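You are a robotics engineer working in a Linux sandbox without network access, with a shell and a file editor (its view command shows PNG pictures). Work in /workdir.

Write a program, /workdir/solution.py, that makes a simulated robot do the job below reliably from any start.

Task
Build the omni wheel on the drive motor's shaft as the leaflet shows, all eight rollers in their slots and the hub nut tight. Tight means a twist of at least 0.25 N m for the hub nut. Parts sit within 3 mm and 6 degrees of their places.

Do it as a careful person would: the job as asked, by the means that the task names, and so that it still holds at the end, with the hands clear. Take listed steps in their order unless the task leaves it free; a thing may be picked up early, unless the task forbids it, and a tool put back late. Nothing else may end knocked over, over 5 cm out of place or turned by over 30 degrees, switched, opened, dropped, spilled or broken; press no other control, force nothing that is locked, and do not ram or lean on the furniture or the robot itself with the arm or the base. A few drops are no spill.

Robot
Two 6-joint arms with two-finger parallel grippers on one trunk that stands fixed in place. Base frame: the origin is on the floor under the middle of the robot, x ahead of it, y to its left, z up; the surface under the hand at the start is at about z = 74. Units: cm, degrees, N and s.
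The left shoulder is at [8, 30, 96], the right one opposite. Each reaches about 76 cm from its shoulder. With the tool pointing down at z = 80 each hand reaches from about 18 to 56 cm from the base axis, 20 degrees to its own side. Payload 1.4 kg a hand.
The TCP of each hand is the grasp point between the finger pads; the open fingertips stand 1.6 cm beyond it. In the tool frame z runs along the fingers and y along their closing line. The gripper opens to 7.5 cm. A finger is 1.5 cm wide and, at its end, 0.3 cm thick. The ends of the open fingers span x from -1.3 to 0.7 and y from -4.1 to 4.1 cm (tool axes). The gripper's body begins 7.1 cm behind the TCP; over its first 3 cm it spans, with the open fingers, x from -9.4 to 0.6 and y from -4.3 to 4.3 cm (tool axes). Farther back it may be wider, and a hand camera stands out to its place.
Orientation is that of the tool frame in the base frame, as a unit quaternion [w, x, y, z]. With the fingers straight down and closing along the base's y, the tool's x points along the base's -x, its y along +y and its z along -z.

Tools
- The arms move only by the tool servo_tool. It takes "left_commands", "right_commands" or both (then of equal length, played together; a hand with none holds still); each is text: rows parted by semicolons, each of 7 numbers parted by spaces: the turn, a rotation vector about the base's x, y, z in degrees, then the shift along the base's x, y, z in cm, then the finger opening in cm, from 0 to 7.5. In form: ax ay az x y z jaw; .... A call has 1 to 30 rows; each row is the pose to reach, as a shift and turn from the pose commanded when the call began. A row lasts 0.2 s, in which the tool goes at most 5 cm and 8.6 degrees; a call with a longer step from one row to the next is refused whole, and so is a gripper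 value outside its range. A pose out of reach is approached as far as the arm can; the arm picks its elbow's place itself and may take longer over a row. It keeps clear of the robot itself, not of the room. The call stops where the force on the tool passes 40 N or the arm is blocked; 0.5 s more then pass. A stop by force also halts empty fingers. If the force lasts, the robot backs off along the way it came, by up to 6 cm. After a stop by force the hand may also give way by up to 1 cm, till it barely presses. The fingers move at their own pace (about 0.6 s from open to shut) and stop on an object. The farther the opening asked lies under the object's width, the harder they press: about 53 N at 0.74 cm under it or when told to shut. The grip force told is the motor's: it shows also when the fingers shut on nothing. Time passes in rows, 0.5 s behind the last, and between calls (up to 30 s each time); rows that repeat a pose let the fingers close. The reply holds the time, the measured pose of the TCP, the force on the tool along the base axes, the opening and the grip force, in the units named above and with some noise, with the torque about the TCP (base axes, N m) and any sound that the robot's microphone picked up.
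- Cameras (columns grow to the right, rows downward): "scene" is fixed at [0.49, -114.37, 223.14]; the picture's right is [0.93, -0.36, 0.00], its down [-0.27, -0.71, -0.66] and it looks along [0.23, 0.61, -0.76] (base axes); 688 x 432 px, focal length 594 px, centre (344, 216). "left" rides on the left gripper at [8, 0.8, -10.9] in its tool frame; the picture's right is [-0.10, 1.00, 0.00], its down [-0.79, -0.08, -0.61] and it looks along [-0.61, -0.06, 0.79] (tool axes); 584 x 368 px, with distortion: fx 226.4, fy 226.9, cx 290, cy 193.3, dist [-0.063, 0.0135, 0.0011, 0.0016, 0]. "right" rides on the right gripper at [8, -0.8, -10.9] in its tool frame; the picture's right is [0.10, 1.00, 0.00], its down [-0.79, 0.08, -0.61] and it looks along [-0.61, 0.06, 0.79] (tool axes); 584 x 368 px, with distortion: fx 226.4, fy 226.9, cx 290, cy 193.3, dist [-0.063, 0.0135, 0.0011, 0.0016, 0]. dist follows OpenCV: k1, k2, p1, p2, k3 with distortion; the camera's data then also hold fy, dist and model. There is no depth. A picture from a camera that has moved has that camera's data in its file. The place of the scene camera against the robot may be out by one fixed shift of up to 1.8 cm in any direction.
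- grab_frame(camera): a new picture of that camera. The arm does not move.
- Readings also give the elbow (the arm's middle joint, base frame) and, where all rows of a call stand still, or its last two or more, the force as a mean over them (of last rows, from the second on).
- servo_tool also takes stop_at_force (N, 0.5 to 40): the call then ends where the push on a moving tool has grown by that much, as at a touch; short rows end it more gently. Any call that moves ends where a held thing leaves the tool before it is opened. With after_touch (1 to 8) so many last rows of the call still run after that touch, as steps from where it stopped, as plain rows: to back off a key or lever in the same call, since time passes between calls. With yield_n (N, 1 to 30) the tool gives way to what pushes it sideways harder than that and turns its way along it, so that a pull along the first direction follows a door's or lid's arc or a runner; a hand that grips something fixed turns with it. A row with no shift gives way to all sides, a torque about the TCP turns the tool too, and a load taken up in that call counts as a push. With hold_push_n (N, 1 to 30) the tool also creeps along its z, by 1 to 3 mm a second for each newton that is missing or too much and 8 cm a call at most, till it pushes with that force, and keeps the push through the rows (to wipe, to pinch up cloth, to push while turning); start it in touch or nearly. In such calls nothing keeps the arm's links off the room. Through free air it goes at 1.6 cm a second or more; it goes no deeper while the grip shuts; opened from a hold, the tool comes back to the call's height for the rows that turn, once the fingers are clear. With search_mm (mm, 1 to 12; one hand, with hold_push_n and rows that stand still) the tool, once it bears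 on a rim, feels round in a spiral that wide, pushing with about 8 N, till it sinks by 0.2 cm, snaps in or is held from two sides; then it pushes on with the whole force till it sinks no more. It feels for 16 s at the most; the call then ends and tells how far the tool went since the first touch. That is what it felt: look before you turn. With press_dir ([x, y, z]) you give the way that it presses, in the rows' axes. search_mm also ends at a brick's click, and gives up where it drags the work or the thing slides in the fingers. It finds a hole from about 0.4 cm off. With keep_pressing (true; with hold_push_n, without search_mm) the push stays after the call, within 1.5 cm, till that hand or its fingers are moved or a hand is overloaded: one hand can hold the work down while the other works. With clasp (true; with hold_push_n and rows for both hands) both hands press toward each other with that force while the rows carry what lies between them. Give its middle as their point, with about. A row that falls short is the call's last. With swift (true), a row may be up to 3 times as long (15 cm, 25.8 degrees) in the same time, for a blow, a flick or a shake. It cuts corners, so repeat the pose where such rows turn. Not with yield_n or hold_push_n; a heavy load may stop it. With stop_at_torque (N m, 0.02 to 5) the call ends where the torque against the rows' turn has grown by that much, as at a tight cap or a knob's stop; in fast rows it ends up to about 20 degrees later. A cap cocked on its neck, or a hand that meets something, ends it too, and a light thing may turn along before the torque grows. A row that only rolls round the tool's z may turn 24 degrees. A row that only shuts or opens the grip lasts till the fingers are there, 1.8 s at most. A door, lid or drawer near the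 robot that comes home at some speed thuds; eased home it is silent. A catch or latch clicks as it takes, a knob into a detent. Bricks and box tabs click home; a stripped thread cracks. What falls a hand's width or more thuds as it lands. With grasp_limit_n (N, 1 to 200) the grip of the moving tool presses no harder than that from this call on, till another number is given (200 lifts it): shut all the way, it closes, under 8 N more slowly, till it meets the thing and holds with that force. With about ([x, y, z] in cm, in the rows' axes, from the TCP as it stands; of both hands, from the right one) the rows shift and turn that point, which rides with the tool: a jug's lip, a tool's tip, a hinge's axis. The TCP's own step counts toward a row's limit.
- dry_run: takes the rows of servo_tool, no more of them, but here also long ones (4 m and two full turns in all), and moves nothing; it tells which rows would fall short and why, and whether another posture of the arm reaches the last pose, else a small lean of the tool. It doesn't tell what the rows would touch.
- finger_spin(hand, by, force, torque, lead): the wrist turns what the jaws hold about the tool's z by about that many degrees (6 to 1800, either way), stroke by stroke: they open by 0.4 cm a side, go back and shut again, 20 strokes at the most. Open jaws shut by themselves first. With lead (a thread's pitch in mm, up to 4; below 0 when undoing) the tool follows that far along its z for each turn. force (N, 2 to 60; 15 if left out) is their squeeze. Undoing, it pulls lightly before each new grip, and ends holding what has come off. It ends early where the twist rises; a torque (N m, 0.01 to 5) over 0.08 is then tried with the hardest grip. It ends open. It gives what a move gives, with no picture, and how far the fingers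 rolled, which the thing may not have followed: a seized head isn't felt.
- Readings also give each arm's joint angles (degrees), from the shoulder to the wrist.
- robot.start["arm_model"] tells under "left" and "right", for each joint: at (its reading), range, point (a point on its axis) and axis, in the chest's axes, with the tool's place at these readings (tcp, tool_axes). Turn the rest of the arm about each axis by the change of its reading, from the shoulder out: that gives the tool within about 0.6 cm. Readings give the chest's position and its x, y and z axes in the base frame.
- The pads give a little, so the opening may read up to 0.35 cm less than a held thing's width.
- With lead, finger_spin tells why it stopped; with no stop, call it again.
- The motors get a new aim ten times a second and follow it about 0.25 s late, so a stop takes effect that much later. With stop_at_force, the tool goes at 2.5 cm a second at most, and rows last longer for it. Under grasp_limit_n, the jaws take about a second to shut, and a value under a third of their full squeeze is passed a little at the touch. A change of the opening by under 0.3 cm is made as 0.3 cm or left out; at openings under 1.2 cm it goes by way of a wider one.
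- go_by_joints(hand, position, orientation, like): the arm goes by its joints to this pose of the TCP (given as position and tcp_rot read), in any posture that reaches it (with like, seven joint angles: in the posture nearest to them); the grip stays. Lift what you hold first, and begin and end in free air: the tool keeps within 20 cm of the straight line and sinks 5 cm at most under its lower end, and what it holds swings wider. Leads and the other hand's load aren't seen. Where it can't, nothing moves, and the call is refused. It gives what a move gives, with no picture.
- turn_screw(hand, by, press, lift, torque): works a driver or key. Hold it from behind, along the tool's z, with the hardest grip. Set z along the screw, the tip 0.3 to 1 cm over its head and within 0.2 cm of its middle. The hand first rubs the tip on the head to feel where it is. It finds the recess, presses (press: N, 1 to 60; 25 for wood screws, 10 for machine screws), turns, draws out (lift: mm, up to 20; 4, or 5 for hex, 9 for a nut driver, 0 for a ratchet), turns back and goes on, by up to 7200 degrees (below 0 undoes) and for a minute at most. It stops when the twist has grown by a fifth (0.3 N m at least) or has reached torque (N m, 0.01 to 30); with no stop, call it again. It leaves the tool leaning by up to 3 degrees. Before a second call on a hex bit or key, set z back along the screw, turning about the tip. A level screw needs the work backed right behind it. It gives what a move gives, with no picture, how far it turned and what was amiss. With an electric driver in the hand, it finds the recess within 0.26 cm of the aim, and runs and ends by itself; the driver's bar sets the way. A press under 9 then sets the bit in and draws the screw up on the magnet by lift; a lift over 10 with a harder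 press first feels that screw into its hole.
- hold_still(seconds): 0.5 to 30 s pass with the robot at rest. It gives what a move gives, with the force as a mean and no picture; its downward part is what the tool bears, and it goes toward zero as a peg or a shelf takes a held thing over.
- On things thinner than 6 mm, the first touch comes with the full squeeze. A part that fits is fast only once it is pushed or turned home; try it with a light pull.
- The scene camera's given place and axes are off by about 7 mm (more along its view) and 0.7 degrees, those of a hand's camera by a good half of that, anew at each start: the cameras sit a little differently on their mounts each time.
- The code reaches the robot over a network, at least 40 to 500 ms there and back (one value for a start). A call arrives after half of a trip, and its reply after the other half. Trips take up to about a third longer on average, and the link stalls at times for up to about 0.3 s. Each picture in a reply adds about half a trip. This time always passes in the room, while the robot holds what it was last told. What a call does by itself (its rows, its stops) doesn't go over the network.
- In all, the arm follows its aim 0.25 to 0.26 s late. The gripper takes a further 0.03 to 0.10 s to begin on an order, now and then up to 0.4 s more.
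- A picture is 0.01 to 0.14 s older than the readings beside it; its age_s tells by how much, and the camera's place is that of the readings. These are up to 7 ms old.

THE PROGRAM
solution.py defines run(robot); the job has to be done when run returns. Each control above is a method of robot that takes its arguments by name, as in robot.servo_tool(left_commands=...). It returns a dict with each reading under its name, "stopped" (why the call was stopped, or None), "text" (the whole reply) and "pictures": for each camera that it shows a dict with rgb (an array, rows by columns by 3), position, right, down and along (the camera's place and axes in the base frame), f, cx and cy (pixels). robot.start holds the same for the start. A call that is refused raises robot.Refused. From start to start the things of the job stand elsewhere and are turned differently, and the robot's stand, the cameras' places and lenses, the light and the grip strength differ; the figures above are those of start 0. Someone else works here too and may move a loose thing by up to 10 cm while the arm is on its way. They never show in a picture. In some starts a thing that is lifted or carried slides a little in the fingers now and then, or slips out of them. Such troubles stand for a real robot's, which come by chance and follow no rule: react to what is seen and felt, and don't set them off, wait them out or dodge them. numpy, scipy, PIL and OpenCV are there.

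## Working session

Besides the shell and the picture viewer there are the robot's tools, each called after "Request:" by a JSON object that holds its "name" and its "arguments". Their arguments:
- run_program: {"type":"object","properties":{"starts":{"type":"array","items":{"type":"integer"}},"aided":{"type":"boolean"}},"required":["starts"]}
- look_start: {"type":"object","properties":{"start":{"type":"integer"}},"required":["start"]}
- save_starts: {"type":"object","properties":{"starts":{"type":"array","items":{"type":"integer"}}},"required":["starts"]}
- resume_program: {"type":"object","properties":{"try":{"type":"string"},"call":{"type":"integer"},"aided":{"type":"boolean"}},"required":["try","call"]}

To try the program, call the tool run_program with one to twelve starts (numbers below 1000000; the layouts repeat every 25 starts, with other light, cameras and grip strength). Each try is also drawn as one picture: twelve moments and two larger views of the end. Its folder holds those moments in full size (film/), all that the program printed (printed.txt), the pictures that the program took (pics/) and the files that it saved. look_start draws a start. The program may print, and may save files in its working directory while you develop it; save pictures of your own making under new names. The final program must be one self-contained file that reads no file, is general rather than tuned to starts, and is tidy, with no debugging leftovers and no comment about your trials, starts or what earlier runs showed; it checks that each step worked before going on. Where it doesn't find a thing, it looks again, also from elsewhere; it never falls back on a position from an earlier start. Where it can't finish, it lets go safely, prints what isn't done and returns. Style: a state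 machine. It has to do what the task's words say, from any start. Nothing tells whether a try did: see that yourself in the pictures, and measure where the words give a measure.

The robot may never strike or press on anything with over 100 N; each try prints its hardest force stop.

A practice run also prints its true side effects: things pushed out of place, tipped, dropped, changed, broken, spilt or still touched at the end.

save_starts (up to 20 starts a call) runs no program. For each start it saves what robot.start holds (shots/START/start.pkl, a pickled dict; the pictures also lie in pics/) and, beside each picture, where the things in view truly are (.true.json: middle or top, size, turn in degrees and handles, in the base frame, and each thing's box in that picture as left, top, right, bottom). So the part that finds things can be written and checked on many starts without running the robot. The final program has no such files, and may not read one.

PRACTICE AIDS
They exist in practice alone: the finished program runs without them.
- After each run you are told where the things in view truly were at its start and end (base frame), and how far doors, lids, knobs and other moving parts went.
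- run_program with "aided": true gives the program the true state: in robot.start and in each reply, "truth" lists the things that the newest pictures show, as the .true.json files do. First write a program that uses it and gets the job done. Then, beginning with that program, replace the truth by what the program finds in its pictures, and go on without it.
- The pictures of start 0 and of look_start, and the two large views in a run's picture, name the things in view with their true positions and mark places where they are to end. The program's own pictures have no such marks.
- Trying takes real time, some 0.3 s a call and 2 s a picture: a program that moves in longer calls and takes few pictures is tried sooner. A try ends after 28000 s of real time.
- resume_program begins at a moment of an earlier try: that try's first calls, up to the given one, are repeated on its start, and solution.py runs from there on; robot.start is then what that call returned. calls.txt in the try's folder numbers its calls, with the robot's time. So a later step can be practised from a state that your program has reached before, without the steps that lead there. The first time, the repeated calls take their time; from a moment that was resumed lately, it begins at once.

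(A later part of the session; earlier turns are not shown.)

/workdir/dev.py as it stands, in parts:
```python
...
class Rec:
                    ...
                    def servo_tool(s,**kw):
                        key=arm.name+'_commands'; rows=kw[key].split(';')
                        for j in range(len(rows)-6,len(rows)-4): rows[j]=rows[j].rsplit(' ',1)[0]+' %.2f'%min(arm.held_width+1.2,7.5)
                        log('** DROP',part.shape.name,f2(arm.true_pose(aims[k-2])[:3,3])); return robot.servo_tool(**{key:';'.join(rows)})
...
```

```bash
cd /workdir; cp solution.py old/final_069.py; cat > solution.py <<'EOF'
def run(robot):
    def show(tag, r):
        print(tag, 't', r['time'], 'torque', r['left_torque'], 'force', r['left_wrist_force'], 'w', r['left_width'], 'wrist', r['left_joint angles'][-1])
    show('start', robot.start)
    show('still', robot.hold_still(seconds=2))
    for k in range(3):
        show('on', robot.servo_tool(left_commands=';'.join(['0 0 -1.5 0 0 0 0'] * 3)))
EOF
```

```text
(no output)
```

Request:
{"name": "resume_program", "arguments": {"try": "069_start236", "call": 600}}

```text
start 236: the program ran to its end; ended at 1320 s after 4 calls; force stops 0; side effects: ow nut is still touched; picture: runs/070_start236/film.png
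truly, at the start (base frame, cm): slotted wheel half middle [34.9, 17.9, 75.4], turned 31.0 degrees; wheel cover middle [60.8, -8.0, 74.9], turned -19.0 degrees; roller middle [42.9, 37.7, 76.1], turned -85.0 degrees; roller middle [47.4, 38.1, 76.1], turned -85.0 degrees; roller middle [52.0, 38.5, 76.1], turned -85.0 degrees; roller middle [56.6, 38.9, 76.1], turned -85.0 degrees; roller middle [34.5, -18.7, 76.1], turned -93.0 degrees; roller middle [39.1, -18.9, 76.1], turned -93.0 degrees; roller middle [43.7, -19.1, 76.1], turned -93.0 degrees; roller middle [48.3, -19.4, 76.1], turned -93.0 degrees; hub nut middle [44.7, -31.4, 74.9], turned 84.0 degrees; roller cradle middle [41.5, -19.0, 75.1], turned -93.0 degrees; roller cradle middle [49.8, 38.3, 75.1], turned -85.0 degrees
truly, at the end (base frame, cm): slotted wheel half middle [49.5, 5.0, 83.2], turned -89.0 degrees; wheel cover middle [49.5, 5.0, 83.9], turned 1.0 degrees; roller middle [55.5, 5.1, 82.6], turned 91.0 degrees; roller middle [49.6, -1.0, 82.6], turned -179.0 degrees; roller middle [45.2, 9.2, 82.6], turned -134.0 degrees; roller middle [49.4, 11.0, 82.6], turned -179.0 degrees; roller middle [53.8, 0.8, 82.6], turned -134.0 degrees; roller middle [53.7, 9.3, 82.6], turned -44.0 degrees; roller middle [45.4, 0.6, 82.6], turned 136.0 degrees; roller middle [43.5, 4.9, 82.6], turned -89.0 degrees; hub nut middle [49.5, 5.0, 85.7], turned 64.0 degrees; roller cradle middle [41.2, -19.0, 75.1], turned -93.0 degrees; wheel leaflet middle [81.6, 5.1, 87.3], turned -89.0 degrees; roller cradle middle [49.5, 38.3, 75.1], turned -85.0 degrees
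start t 1313.2 torque [0.18, 0.14, 0.73] force [3.2, -1.1, 0.7] w 4.7 wrist 68.7
still t 1315.9 torque [0.27, 0.23, 0.68] force [2.6, -2.9, 0.4] w 4.7 wrist 68.1
on t 1317.2 torque [0.26, 0.25, 0.76] force [3.0, -3.1, 0.5] w 4.7 wrist 67.5
on t 1318.5 torque [0.22, 0.18, 0.83] force [-0.4, 0.2, -3.9] w 4.7 wrist 66.2
on t 1319.8 torque [0.24, 0.15, 0.91] force [-0.8, 0.0, -6.1] w 4.7 wrist 64.8
```

```bash
cd /workdir; cp old/final_069.py solution.py; cmp solution.py omni.py && cmp solution.py runs/069_start236/solution.py && echo same
```

```text
same
```

Request:
{"name": "run_program", "arguments": {"starts": [250,252,257,258,259,263,264,270,271,272,273,274]}}

```text
start 250: the program ran to its end; ended at 1118 s after 489 calls; force stops 0; side effects: none; picture: runs/071_start250/film.png
truly, at the start (base frame, cm): slotted wheel half middle [33.3, 2.2, 75.4], turned 32.0 degrees; wheel cover middle [40.1, -18.3, 74.9], turned 173.0 degrees; roller middle [53.7, 25.2, 76.1], turned -68.0 degrees; roller middle [58.0, 27.0, 76.1], turned -68.0 degrees; roller middle [62.2, 28.7, 76.1], turned -68.0 degrees; roller middle [66.5, 30.5, 76.1], turned -68.0 degrees; roller middle [41.7, -32.3, 76.1], turned -110.0 degrees; roller middle [46.0, -33.9, 76.1], turned -110.0 degrees; roller middle [50.4, -35.5, 76.1], turned -110.0 degrees; roller middle [54.7, -37.1, 76.1], turned -110.0 degrees; hub nut middle [56.4, -16.0, 74.9], turned 150.0 degrees; roller cradle middle [48.2, -34.8, 75.1], turned -110.0 degrees
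truly, at the end (base frame, cm): slotted wheel half middle [49.5, -5.0, 83.2], turned 1.0 degrees; wheel cover middle [49.5, -5.0, 83.9], turned 90.0 degrees; roller middle [45.2, -0.8, 82.6], turned -134.0 degrees; roller middle [43.5, -5.1, 82.6], turned -90.0 degrees; roller middle [49.5, 1.0, 82.6], turned 0.0 degrees; roller middle [53.7, -0.7, 82.6], turned -45.0 degrees; roller middle [53.7, -9.2, 82.6], turned -134.0 degrees; roller middle [49.5, -11.0, 82.6], turned -179.0 degrees; roller middle [45.3, -9.3, 82.6], turned 135.0 degrees; roller middle [55.5, -5.0, 82.6], turned -90.0 degrees; hub nut middle [49.5, -5.0, 85.7], turned 8.0 degrees; roller cradle middle [48.1, -34.7, 75.1], turned -110.0 degrees; roller cradle middle [60.1, 27.9, 75.1], turned -68.0 degrees
The wheel is built and its nut is tight.

start 252: the program ran to its end; ended at 1062 s after 504 calls; force stops 0; side effects: none; picture: runs/071_start252/film.png
truly, at the start (base frame, cm): slotted wheel half middle [46.2, 30.2, 75.4], turned 165.0 degrees; wheel cover middle [25.6, 6.0, 74.9], turned 90.0 degrees; roller middle [31.3, 50.6, 76.1], turned -101.0 degrees; roller middle [35.8, 49.6, 76.1], turned -101.0 degrees; roller middle [40.3, 48.7, 76.1], turned -101.0 degrees; roller middle [44.8, 47.8, 76.1], turned -101.0 degrees; roller middle [50.3, -15.2, 76.1], turned -84.0 degrees; roller middle [54.8, -14.7, 76.1], turned -84.0 degrees; roller middle [59.4, -14.3, 76.1], turned -84.0 degrees; roller middle [64.0, -13.8, 76.1], turned -84.0 degrees; hub nut middle [37.6, 6.4, 74.9], turned -97.0 degrees; roller cradle middle [57.2, -14.5, 75.1], turned -84.0 degrees; roller cradle middle [38.1, 49.2, 75.1], turned -101.0 degrees; parts board middle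 [39.7, -71.0, 74.8], turned -90.0 degrees; tape measure middle [83.0, -32.0, 77.3], turned -65.0 degrees
truly, at the end (base frame, cm): slotted wheel half middle [44.5, 15.0, 83.2], turned 90.0 degrees; wheel cover middle [44.5, 15.0, 83.9], turned 180.0 degrees; roller middle [40.2, 19.3, 82.6], turned -135.0 degrees; roller middle [44.5, 21.0, 82.6], turned 179.0 degrees; roller middle [48.7, 19.2, 82.6], turned 136.0 degrees; roller middle [50.5, 14.9, 82.6], turned 90.0 degrees; roller middle [48.7, 10.8, 82.6], turned -135.0 degrees; roller middle [40.2, 10.8, 82.6], turned 135.0 degrees; roller middle [38.5, 15.0, 82.6], turned -90.0 degrees; roller middle [44.5, 9.0, 82.6], turned 179.0 degrees; hub nut middle [44.5, 15.0, 85.7], turned 21.0 degrees; roller cradle middle [38.1, 49.2, 75.1], turned -102.0 degrees; roller cradle middle [57.0, -14.5, 75.1], turned -84.0 degrees
The wheel is built and its nut is tight.

start 257: the program ran to its end; ended at 1195 s after 505 calls; force stops 0; side effects: none; picture: runs/071_start257/film.png
truly, at the start (base frame, cm): slotted wheel half middle [58.6, 21.2, 75.4], turned -46.0 degrees; wheel cover middle [34.1, -1.3, 74.9], turned -96.0 degrees; roller middle [49.3, 37.7, 76.1], turned -60.0 degrees; roller middle [53.3, 40.0, 76.1], turned -60.0 degrees; roller middle [57.3, 42.2, 76.1], turned -60.0 degrees; roller middle [61.3, 44.5, 76.1], turned -60.0 degrees; roller middle [44.6, -26.3, 76.1], turned -109.0 degrees; roller middle [57.6, -30.8, 76.1], turned -109.0 degrees; hub nut middle [47.2, -40.1, 74.9], turned -85.0 degrees; roller cradle middle [55.3, 41.1, 75.1], turned -60.0 degrees; roller cradle middle [51.2, -28.6, 75.1], turned -109.0 degrees
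truly, at the end (base frame, cm): slotted wheel half middle [49.5, 5.0, 83.2], turned -90.0 degrees; wheel cover middle [49.5, 5.0, 83.9], turned 0.0 degrees; roller middle [53.8, 9.2, 82.6], turned -45.0 degrees; roller middle [55.5, 4.9, 82.6], turned -91.0 degrees; roller middle [45.4, 9.3, 82.6], turned 45.0 degrees; roller middle [49.5, 11.0, 82.6], turned 0.0 degrees; roller middle [53.8, 0.7, 82.6], turned -135.0 degrees; roller middle [49.5, -1.0, 82.6], turned -180.0 degrees; roller middle [45.3, 0.8, 82.6], turned 135.0 degrees; roller middle [43.6, 5.0, 82.6], turned -90.0 degrees; hub nut middle [49.5, 5.0, 85.7], turned -144.0 degrees; roller cradle middle [50.9, -28.5, 75.1], turned -109.0 degrees; roller cradle middle [55.0, 41.0, 75.1], turned -61.0 degrees
The wheel is built and its nut is tight.

start 258: the program ran to its end; ended at 1248 s after 486 calls; force stops 0; side effects: none; picture: runs/071_start258/film.png
truly, at the start (base frame, cm): slotted wheel half middle [35.8, 14.0, 75.4], turned 80.0 degrees; wheel cover middle [47.5, -10.3, 74.9], turned 18.0 degrees; roller middle [43.4, 38.2, 76.1], turned -54.0 degrees; roller middle [47.1, 40.9, 76.1], turned -54.0 degrees; roller middle [50.9, 43.5, 76.1], turned -54.0 degrees; roller middle [54.6, 46.2, 76.1], turned -54.0 degrees; roller middle [41.0, -31.8, 76.1], turned -75.0 degrees; roller middle [45.5, -30.6, 76.1], turned -75.0 degrees; roller middle [49.9, -29.4, 76.1], turned -75.0 degrees; roller middle [54.3, -28.2, 76.1], turned -75.0 degrees; hub nut middle [62.9, -13.8, 74.9], turned -148.0 degrees; roller cradle middle [47.7, -30.0, 75.1], turned -75.0 degrees; roller cradle middle [49.0, 42.2, 75.1], turned -54.0 degrees
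truly, at the end (base frame, cm): slotted wheel half middle [49.5, 10.0, 83.2], turned 180.0 degrees; wheel cover middle [49.5, 10.0, 83.9], turned 0.0 degrees; roller middle [55.5, 10.0, 82.6], turned -90.0 degrees; roller middle [45.3, 14.2, 82.6], turned 45.0 degrees; roller middle [49.6, 15.9, 82.6], turned 0.0 degrees; roller middle [53.8, 14.2, 82.6], turned -45.0 degrees; roller middle [45.3, 5.7, 82.6], turned -45.0 degrees; roller middle [49.5, 4.0, 82.6], turned 0.0 degrees; roller middle [53.7, 5.7, 82.6], turned 45.0 degrees; roller middle [43.5, 9.9, 82.6], turned 90.0 degrees; hub nut middle [49.5, 10.0, 85.7], turned -157.0 degrees; roller cradle middle [47.7, -30.0, 75.1], turned -75.0 degrees; roller cradle middle [48.9, 42.1, 75.1], turned -54.0 degrees
Setback: the slotted half slipped out of the fingers
The wheel is built and its nut is tight.

start 259: the program ran to its end; ended at 1230 s after 555 calls; force stops 0; side effects: none; picture: runs/071_start259/film.png
truly, at the start (base frame, cm): slotted wheel half middle [51.5, 13.4, 75.4], turned -30.0 degrees; wheel cover middle [41.7, -20.0, 74.9], turned -149.0 degrees; roller middle [35.0, 28.6, 76.1], turned -84.0 degrees; roller middle [39.6, 29.0, 76.1], turned -84.0 degrees; roller middle [44.2, 29.5, 76.1], turned -84.0 degrees; roller middle [48.8, 29.9, 76.1], turned -84.0 degrees; roller middle [47.3, -42.8, 76.1], turned -94.0 degrees; roller middle [51.9, -43.0, 76.1], turned -94.0 degrees; roller middle [56.5, -43.3, 76.1], turned -94.0 degrees; roller middle [61.1, -43.6, 76.1], turned -94.0 degrees; hub nut middle [64.8, -33.9, 74.9], turned -20.0 degrees; roller cradle middle [42.0, 29.3, 75.1], turned -84.0 degrees; roller cradle middle [54.3, -43.2, 75.1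], turned -94.0 degrees
truly, at the end (base frame, cm): slotted wheel half middle [49.5, -5.0, 83.2], turned -91.0 degrees; wheel cover middle [49.5, -5.0, 83.9], turned 179.0 degrees; roller middle [53.8, -0.8, 82.6], turned -46.0 degrees; roller middle [49.6, 1.0, 82.6], turned 179.0 degrees; roller middle [43.5, -4.9, 82.6], turned 89.0 degrees; roller middle [45.4, -0.7, 82.6], turned -136.0 degrees; roller middle [55.5, -5.1, 82.6], turned 89.0 degrees; roller middle [53.7, -9.3, 82.6], turned 45.0 degrees; roller middle [49.5, -11.0, 82.6], turned -1.0 degrees; roller middle [45.3, -9.2, 82.6], turned -45.0 degrees; hub nut middle [49.5, -5.0, 85.7], turned -21.0 degrees; roller cradle middle [41.9, 29.3, 75.1], turned -84.0 degrees; roller cradle middle [54.0, -43.2, 75.1], turned -94.0 degrees
Setback: the roller slipped out of the fingers
Setback: the hub nut is not where it was
The wheel is built and its nut is tight.

start 263: the program ran to its end; ended at 1087 s after 512 calls; force stops 0; side effects: none; picture: runs/071_start263/film.png
truly, at the start (base frame, cm): slotted wheel half middle [49.2, 16.7, 75.4], turned 83.0 degrees; wheel cover middle [33.5, -4.8, 74.9], turned -32.0 degrees; roller middle [50.2, 33.3, 76.1], turned -105.0 degrees; roller middle [54.6, 32.1, 76.1], turned -105.0 degrees; roller middle [59.1, 30.9, 76.1], turned -105.0 degrees; roller middle [63.5, 29.8, 76.1], turned -105.0 degrees; roller middle [37.2, -37.5, 76.1], turned -114.0 degrees; roller middle [41.4, -39.4, 76.1], turned -114.0 degrees; roller middle [45.6, -41.2, 76.1], turned -114.0 degrees; roller middle [49.8, -43.1, 76.1], turned -114.0 degrees; hub nut middle [47.3, -16.5, 74.9], turned -170.0 degrees; roller cradle middle [43.5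, -40.3, 75.1], turned -114.0 degrees; roller cradle middle [56.9, 31.5, 75.1], turned -105.0 degrees
truly, at the end (base frame, cm): slotted wheel half middle [49.5, 0.0, 83.2], turned 180.0 degrees; wheel cover middle [49.5, 0.0, 83.9], turned -90.0 degrees; roller middle [53.8, 4.3, 82.6], turned 134.0 degrees; roller middle [45.3, 4.3, 82.6], turned -135.0 degrees; roller middle [49.5, 6.0, 82.6], turned 180.0 degrees; roller middle [55.6, 0.0, 82.6], turned 90.0 degrees; roller middle [53.7, -4.2, 82.6], turned -135.0 degrees; roller middle [49.5, -6.0, 82.6], turned 180.0 degrees; roller middle [45.3, -4.2, 82.6], turned 135.0 degrees; roller middle [43.6, 0.1, 82.6], turned -90.0 degrees; hub nut middle [49.5, 0.0, 85.7], turned 169.0 degrees; roller cradle middle [43.5, -40.3, 75.1], turned -114.0 degrees; roller cradle middle [56.9, 31.5, 75.1], turned -105.0 degrees
The wheel is built and its nut is tight.

start 264: the program ran to its end; ended at 1163 s after 516 calls; force stops 0; side effects: none; picture: runs/071_start264/film.png
truly, at the start (base frame, cm): slotted wheel half middle [47.9, 21.8, 75.4], turned -135.0 degrees; wheel cover middle [59.1, -14.3, 74.9], turned -94.0 degrees; roller middle [49.3, 37.8, 76.1], turned -96.0 degrees; roller middle [53.9, 37.3, 76.1], turned -96.0 degrees; roller middle [58.5, 36.8, 76.1], turned -96.0 degrees; roller middle [63.0, 36.4, 76.1], turned -96.0 degrees; roller middle [44.2, -40.0, 76.1], turned -100.0 degrees; roller middle [48.8, -40.8, 76.1], turned -100.0 degrees; roller middle [53.3, -41.6, 76.1], turned -100.0 degrees; roller middle [57.8, -42.4, 76.1], turned -100.0 degrees; hub nut middle [44.0, -17.7, 74.9], turned 77.0 degrees; roller cradle middle [51.1, -41.2, 75.1],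 turned -100.0 degrees; roller cradle middle [56.2, 37.1, 75.1], turned -96.0 degrees
truly, at the end (base frame, cm): slotted wheel half middle [49.5, 0.0, 83.2], turned 180.0 degrees; wheel cover middle [49.4, -0.1, 83.9], turned -90.0 degrees; roller middle [45.3, 4.2, 82.6], turned 45.0 degrees; roller middle [49.5, 5.9, 82.6], turned 180.0 degrees; roller middle [53.6, 4.2, 82.6], turned 135.0 degrees; roller middle [55.4, 0.0, 82.6], turned 90.0 degrees; roller middle [53.7, -4.3, 82.6], turned -135.0 degrees; roller middle [49.4, -6.1, 82.6], turned -180.0 degrees; roller middle [45.3, -4.3, 82.6], turned 135.0 degrees; roller middle [43.5, 0.0, 82.6], turned 90.0 degrees; hub nut middle [49.5, 0.0, 85.7], turned 4.0 degrees; roller cradle middle [50.8, -41.2, 75.1], turned -100.0 degrees; roller cradle middle [56.0, 37.1, 75.1], turned -96.0 degrees
The wheel is built and its nut is tight.

start 270: the program ran to its end; ended at 1145 s after 510 calls; force stops 0; side effects: none; picture: runs/071_start270/film.png
truly, at the start (base frame, cm): slotted wheel half middle [33.7, 34.1, 75.4], turned -15.0 degrees; wheel cover middle [55.0, 5.6, 74.9], turned -177.0 degrees; roller middle [30.0, 53.2, 76.1], turned -109.0 degrees; roller middle [34.3, 51.7, 76.1], turned -109.0 degrees; roller middle [38.7, 50.2, 76.1], turned -109.0 degrees; roller middle [43.0, 48.7, 76.1], turned -109.0 degrees; roller middle [36.0, -19.6, 76.1], turned -55.0 degrees; roller middle [39.8, -16.9, 76.1], turned -55.0 degrees; roller middle [43.6, -14.3, 76.1], turned -55.0 degrees; roller middle [47.3, -11.7, 76.1], turned -55.0 degrees; hub nut middle [44.5, -28.5, 74.9], turned -179.0 degrees; roller cradle middle [41.7, -15.6, 75.1], turned -55.0 degrees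; roller cradle middle [36.6, 50.9, 75.1], turned -109.0 degrees; parts board middle [39.7, -71.0, 74.8], turned -90.0 degrees; tape measure middle [83.0, -32.0, 77.3], turned -65.0 degrees
truly, at the end (base frame, cm): slotted wheel half middle [44.5, 15.0, 83.2], turned -90.0 degrees; wheel cover middle [44.5, 15.0, 83.9], turned 180.0 degrees; roller middle [40.3, 19.3, 82.6], turned -135.0 degrees; roller middle [48.7, 10.7, 82.6], turned -136.0 degrees; roller middle [48.8, 19.2, 82.6], turned 135.0 degrees; roller middle [50.5, 14.9, 82.6], turned 90.0 degrees; roller middle [44.5, 21.0, 82.6], turned 0.0 degrees; roller middle [44.4, 9.0, 82.6], turned 180.0 degrees; roller middle [38.5, 15.0, 82.6], turned -90.0 degrees; roller middle [40.2, 10.8, 82.6], turned -45.0 degrees; hub nut middle [44.5, 15.0, 85.7], turned -162.0 degrees; roller cradle middle [41.8, -15.4, 75.1], turned -56.0 degrees; roller cradle middle [36.5, 51.0, 75.1], turned -109.0 degrees
Setback: the right arm cannot reach there
The wheel is built and its nut is tight.

start 271: the program ran to its end; ended at 1062 s after 518 calls; force stops 0; side effects: none; picture: runs/071_start271/film.png
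truly, at the start (base frame, cm): slotted wheel half middle [34.7, 9.1, 75.4], turned -23.0 degrees; wheel cover middle [53.5, -12.8, 74.9], turned -47.0 degrees; roller middle [44.1, 39.0, 76.1], turned -128.0 degrees; roller middle [47.7, 36.2, 76.1], turned -128.0 degrees; roller middle [51.4, 33.3, 76.1], turned -128.0 degrees; roller middle [55.0, 30.5, 76.1], turned -128.0 degrees; roller middle [46.4, -35.7, 76.1], turned -111.0 degrees; roller middle [50.7, -37.4, 76.1], turned -111.0 degrees; roller middle [55.0, -39.0, 76.1], turned -111.0 degrees; roller middle [59.3, -40.7, 76.1], turned -111.0 degrees; hub nut middle [30.2, -30.2, 74.9], turned -25.0 degrees; roller cradle middle [52.9, -38.2, 75.1], turned -111.0 degrees; roller cradle middle [49.6, 34.7, 75.1], turned -128.0 degrees
truly, at the end (base frame, cm): slotted wheel half middle [49.5, 0.0, 83.2], turned 90.0 degrees; wheel cover middle [49.4, 0.0, 83.9], turned -90.0 degrees; roller middle [53.7, 4.3, 82.6], turned 135.0 degrees; roller middle [55.5, 0.0, 82.6], turned 90.0 degrees; roller middle [45.2, 4.3, 82.6], turned -135.0 degrees; roller middle [49.5, 6.0, 82.6], turned 180.0 degrees; roller middle [49.5, -6.0, 82.6], turned 180.0 degrees; roller middle [45.2, -4.2, 82.6], turned 135.0 degrees; roller middle [43.5, 0.1, 82.6], turned -90.0 degrees; roller middle [53.7, -4.2, 82.6], turned -135.0 degrees; hub nut middle [49.5, 0.0, 85.7], turned -102.0 degrees; roller cradle middle [49.4, 34.9, 75.1], turned -128.0 degrees; roller cradle middle [52.7, -38.1, 75.1], turned -111.0 degrees
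Setback: the cover slipped out of the fingers
The wheel is built and its nut is tight.

start 272: the program ran to its end; ended at 1156 s after 572 calls; force stops 0; side effects: none; picture: runs/071_start272/film.png
truly, at the start (base frame, cm): slotted wheel half middle [54.4, 17.5, 75.4], turned -147.0 degrees; wheel cover middle [52.1, -17.9, 74.9], turned -115.0 degrees; roller middle [40.2, 33.8, 76.1], turned -66.0 degrees; roller middle [44.4, 35.7, 76.1], turned -66.0 degrees; roller middle [48.6, 37.6, 76.1], turned -66.0 degrees; roller middle [52.8, 39.5, 76.1], turned -66.0 degrees; roller middle [52.6, -35.4, 76.1], turned -114.0 degrees; roller middle [56.8, -37.3, 76.1], turned -114.0 degrees; roller middle [61.0, -39.2, 76.1], turned -114.0 degrees; roller middle [65.2, -41.1, 76.1], turned -114.0 degrees; hub nut middle [34.3, -30.2, 74.9], turned -56.0 degrees; roller cradle middle [46.6, 36.7, 75.1], turned -66.0 degrees; roller cradle middle [58.9, -38.2, 75.1], turned -114.0 degrees
truly, at the end (base frame, cm): slotted wheel half middle [54.5, -0.1, 83.2], turned 180.0 degrees; wheel cover middle [54.5, -0.1, 83.9], turned 180.0 degrees; roller middle [58.7, 4.2, 82.6], turned -45.0 degrees; roller middle [54.5, 5.9, 82.6], turned 0.0 degrees; roller middle [48.5, -0.1, 82.6], turned -90.0 degrees; roller middle [50.2, 4.2, 82.6], turned 45.0 degrees; roller middle [58.7, -4.3, 82.6], turned -135.0 degrees; roller middle [54.5, -6.1, 82.6], turned 180.0 degrees; roller middle [50.2, -4.3, 82.6], turned 135.0 degrees; roller middle [60.5, 0.0, 82.6], turned -90.0 degrees; hub nut middle [54.5, 0.0, 85.7], turned -160.0 degrees; roller cradle middle [46.3, 36.6, 75.1], turned -66.0 degrees; roller cradle middle [58.9, -38.3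, 75.1], turned -114.0 degrees
Setback: the cover slipped out of the fingers
The wheel is built and its nut is tight.

start 273: the program ran to its end; ended at 1431 s after 645 calls; force stops 0; side effects: none; picture: runs/071_start273/film.png
truly, at the start (base frame, cm): slotted wheel half middle [51.6, 17.4, 75.4], turned 71.0 degrees; wheel cover middle [56.7, -19.1, 74.9], turned 145.0 degrees; roller middle [42.9, 36.7, 76.1], turned -85.0 degrees; roller middle [47.4, 37.1, 76.1], turned -85.0 degrees; roller middle [52.0, 37.5, 76.1], turned -85.0 degrees; roller middle [56.6, 37.8, 76.1], turned -85.0 degrees; roller middle [40.9, -35.5, 76.1], turned -85.0 degrees; roller middle [45.5, -35.1, 76.1], turned -85.0 degrees; roller middle [50.1, -34.7, 76.1], turned -85.0 degrees; roller middle [54.7, -34.3, 76.1], turned -85.0 degrees; hub nut middle [62.8, -37.1, 74.9], turned -80.0 degrees; roller cradle middle [49.8, 37.3, 75.1], turned -85.0 degrees; roller cradle middle [47.9, -34.9, 75.1], turned -85.0 degrees
truly, at the end (base frame, cm): slotted wheel half middle [54.5, 0.0, 83.2], turned 0.0 degrees; wheel cover middle [54.5, 0.0, 83.9], turned 91.0 degrees; roller middle [60.6, 0.1, 82.6], turned -90.0 degrees; roller middle [58.7, 4.3, 82.6], turned 136.0 degrees; roller middle [48.5, 0.0, 82.6], turned 91.0 degrees; roller middle [54.5, 6.0, 82.6], turned -180.0 degrees; roller middle [54.6, -6.0, 82.6], turned 0.0 degrees; roller middle [50.4, -4.3, 82.6], turned -45.0 degrees; roller middle [58.8, -4.3, 82.6], turned 45.0 degrees; roller middle [50.3, 4.2, 82.6], turned 45.0 degrees; hub nut middle [54.5, 0.0, 85.7], turned -116.0 degrees; roller cradle middle [47.6, -34.9, 75.1], turned -85.0 degrees; roller cradle middle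 [49.8, 37.3, 75.1], turned -85.0 degrees
Setback: the roller cannot be seated as it is held
Setback: the roller cannot be seated as it is held
Setback: the right arm cannot reach there
Setback: the roller cannot be seated as it is held
The wheel is built and its nut is tight.

start 274: the program ran to its end; ended at 1126 s after 494 calls; force stops 0; side effects: none; picture: runs/071_start274/film.png
truly, at the start (base frame, cm): slotted wheel half middle [59.2, 13.9, 75.4], turned -139.0 degrees; wheel cover middle [57.1, -16.6, 74.9], turned 137.0 degrees; roller middle [36.7, 35.3, 76.1], turned -115.0 degrees; roller middle [40.9, 33.3, 76.1], turned -115.0 degrees; roller middle [45.1, 31.4, 76.1], turned -115.0 degrees; roller middle [49.2, 29.4, 76.1], turned -115.0 degrees; roller middle [40.4, -35.1, 76.1], turned -119.0 degrees; roller middle [44.4, -37.4, 76.1], turned -119.0 degrees; roller middle [48.4, -39.6, 76.1], turned -119.0 degrees; roller middle [52.5, -41.8, 76.1], turned -119.0 degrees; hub nut middle [34.3, -12.8, 74.9], turned 132.0 degrees; roller cradle middle [46.5, -38.5, 75.1], turned -119.0 degrees; roller cradle middle [43.0, 32.3, 75.1], turned -115.0 degrees
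truly, at the end (base frame, cm): slotted wheel half middle [49.5, -5.0, 83.2], turned 180.0 degrees; wheel cover middle [49.5, -5.0, 83.9], turned 89.0 degrees; roller middle [49.5, 1.0, 82.6], turned 180.0 degrees; roller middle [45.3, -0.7, 82.6], turned 45.0 degrees; roller middle [43.5, -5.0, 82.6], turned 90.0 degrees; roller middle [53.8, -0.8, 82.6], turned 135.0 degrees; roller middle [55.6, -5.1, 82.6], turned -90.0 degrees; roller middle [53.7, -9.3, 82.6], turned -136.0 degrees; roller middle [49.5, -11.0, 82.6], turned 180.0 degrees; roller middle [45.3, -9.2, 82.6], turned 135.0 degrees; hub nut middle [49.5, -5.0, 85.7], turned 111.0 degrees; roller cradle middle [43.0, 32.4, 75.1], turned -116.0 degrees; roller cradle middle [46.5, -38.5, 75.1], turned -119.0 degrees
The wheel is built and its nut is tight.
```

```bash
cd /workdir; tail -n 22 runs/071_start274/calls.txt | tr '\n' ';'; echo; ls runs/071_start274/pics/*.png | tail -2; python - <<'EOF'
import cv2,glob,numpy as np
ims=[]
for d in sorted(glob.glob('runs/071_start*')):
    f=sorted(glob.glob(d+'/pics/*.png'))[-1]; i=cv2.imread(f)[:300,90:490].copy()
    cv2.putText(i,d[-3:],(5,22),0,.7,(0,255,255),2); ims.append(i)
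cv2.imwrite('tmp/m.png',np.vstack([np.hstack(ims[k:k+4]) for k in range(0,12,4)]))
EOF
```

```text
473 1078.8 s servo_tool;474 1086.0 s servo_tool;475 1087.1 s servo_tool;476 1088.6 s servo_tool;477 1095.3 s servo_tool;478 1100.0 s servo_tool;479 1100.2 s grab_frame;480 1101.8 s servo_tool;481 1103.1 s servo_tool;482 1104.6 s servo_tool;483 1106.0 s servo_tool;484 1107.3 s servo_tool;485 1108.6 s servo_tool;486 1109.9 s servo_tool;487 1111.2 s servo_tool;488 1112.7 s servo_tool;489 1114.2 s servo_tool;490 1116.5 s servo_tool;491 1119.8 s servo_tool;492 1120.0 s grab_frame;493 1123.6 s servo_tool;494 1125.5 s servo_tool;
runs/071_start274/pics/533_right.png
runs/071_start274/pics/546_right.png
```

View /workdir/tmp/m.png

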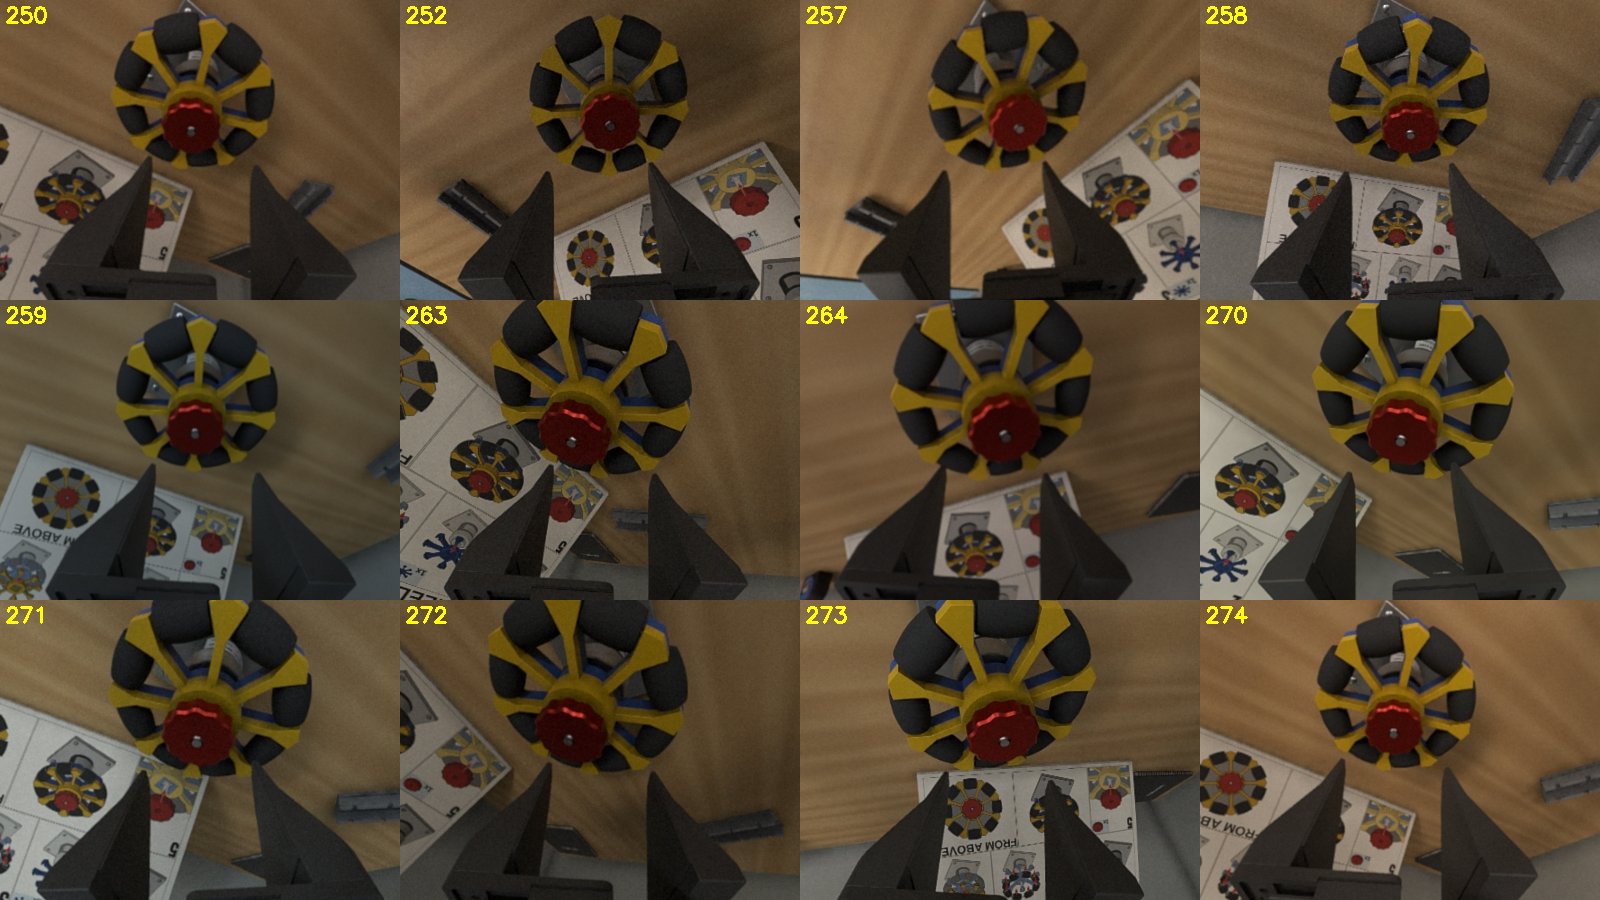

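View /workdir/runs/071_start271/film.png

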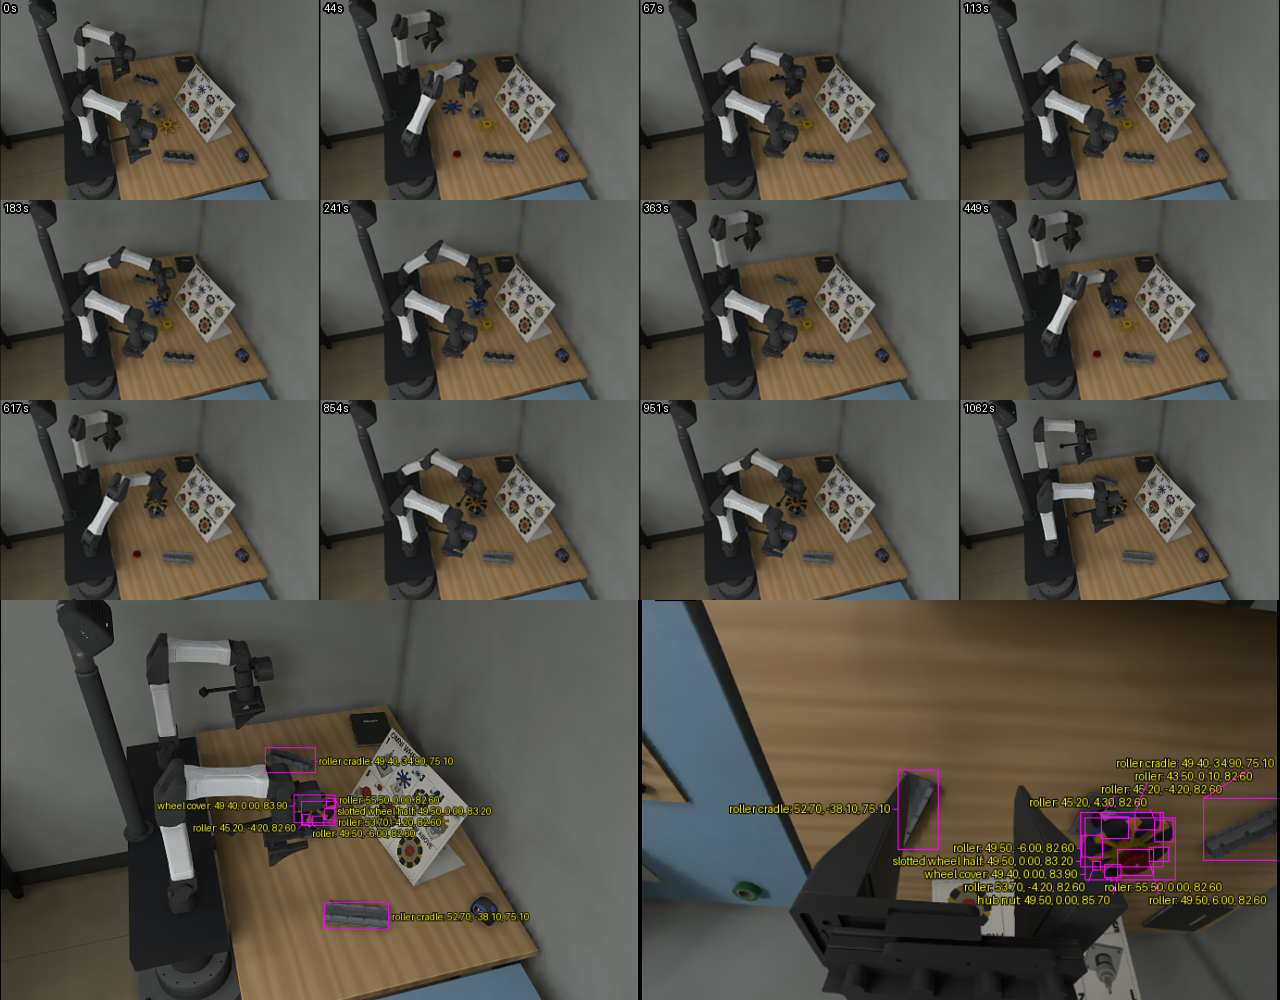

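```bash
cd /workdir; cat > solution.py <<'EOF'
def run(robot):
    def show(tag, r):
        print(tag, 't', r['time'], 'torque', r['right_torque'], 'w', r['right_width'], 'wrist', r['right_joint angles'][-1])
    show('start', robot.start)
    show('still', robot.hold_still(seconds=2))
    for k in range(3):
        show('on', robot.servo_tool(right_commands=';'.join(['0 0 -1.5 0 0 0 0'] * 3)))
EOF
```

```text
(no output)
```

Request:
{"name": "resume_program", "arguments": {"try": "071_start274", "call": 487}}

```text
start 274: the program ran to its end; ended at 1118 s after 4 calls; force stops 0; side effects: ow nut is still touched; picture: runs/072_start274/film.png
truly, at the start (base frame, cm): slotted wheel half middle [59.2, 13.9, 75.4], turned -139.0 degrees; wheel cover middle [57.1, -16.6, 74.9], turned 137.0 degrees; roller middle [36.7, 35.3, 76.1], turned -115.0 degrees; roller middle [40.9, 33.3, 76.1], turned -115.0 degrees; roller middle [45.1, 31.4, 76.1], turned -115.0 degrees; roller middle [49.2, 29.4, 76.1], turned -115.0 degrees; roller middle [40.4, -35.1, 76.1], turned -119.0 degrees; roller middle [44.4, -37.4, 76.1], turned -119.0 degrees; roller middle [48.4, -39.6, 76.1], turned -119.0 degrees; roller middle [52.5, -41.8, 76.1], turned -119.0 degrees; hub nut middle [34.3, -12.8, 74.9], turned 132.0 degrees; roller cradle middle [46.5, -38.5, 75.1], turned -119.0 degrees; roller cradle middle [43.0, 32.3, 75.1], turned -115.0 degrees
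truly, at the end (base frame, cm): slotted wheel half middle [49.5, -5.0, 83.2], turned 180.0 degrees; wheel cover middle [49.5, -5.0, 83.9], turned 89.0 degrees; roller middle [49.5, 1.0, 82.6], turned 180.0 degrees; roller middle [45.3, -0.7, 82.6], turned 45.0 degrees; roller middle [43.5, -5.0, 82.6], turned 90.0 degrees; roller middle [53.8, -0.8, 82.6], turned 135.0 degrees; roller middle [55.6, -5.1, 82.6], turned -90.0 degrees; roller middle [53.7, -9.3, 82.6], turned -136.0 degrees; roller middle [49.5, -11.0, 82.6], turned 179.0 degrees; roller middle [45.3, -9.2, 82.6], turned 135.0 degrees; hub nut middle [49.5, -5.0, 85.7], turned 108.0 degrees; wheel leaflet middle [82.4, -5.7, 87.3], turned -88.0 degrees; roller cradle middle [43.0, 32.4, 75.1], turned -116.0 degrees; roller cradle middle [46.5, -38.5, 75.1], turned -119.0 degrees
start t 1111.2 torque [0.12, 0.57, 0.88] w 4.62 wrist -58.7
still t 1113.9 torque [0.15, 0.61, 0.75] w 4.62 wrist -58.1
on t 1115.2 torque [0.09, 0.75, 0.86] w 4.63 wrist -57.2
on t 1116.5 torque [0.12, 0.67, 0.94] w 4.62 wrist -56.1
on t 1117.8 torque [0.13, 0.7, 0.98] w 4.63 wrist -54.8
```

```bash
cd /workdir; cp old/final_069.py solution.py; cmp solution.py runs/071_start274/solution.py && cmp solution.py omni.py && echo "final restored"; head -8 solution.py; tail -4 solution.py; cat runs/069_*/printed.txt runs/071_*/printed.txt | sort | uniq -c | sort -rn; grep -l "cannot reach\|cannot be seated" runs/069_*/printed.txt runs/071_*/printed.txt | wc -l
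```

```text
final restored
"""Builds the omni wheel on the motor shaft: slotted half, eight rollers, cover, hub nut.

Everything is found with the hand cameras by fitting the parts' outlines to the pictures.
A survey calibrates both arms; every grasp and insertion is then corrected from a close look.
Units are cm, degrees and newtons; poses are 4x4 matrices, often stacked in arrays.
"""
from collections import Counter
from contextlib import suppress


def run(robot):
    Builder(robot).run()
     24 The wheel is built and its nut is tight.
      5 Setback: the right arm cannot reach there
      3 Setback: the roller cannot be seated as it is held
      2 Setback: the slotted half is not where it was
      2 Setback: the left arm cannot reach there
      2 Setback: the hub nut is not where it was
      2 Setback: the cover slipped out of the fingers
      1 Setback: the wheel is not to be seen
      1 Setback: the slotted half slipped out of the fingers
      1 Setback: the slotted half has moved
      1 Setback: the roller slipped out of the fingers
      1 Setback: the cover is not where it was
6
```

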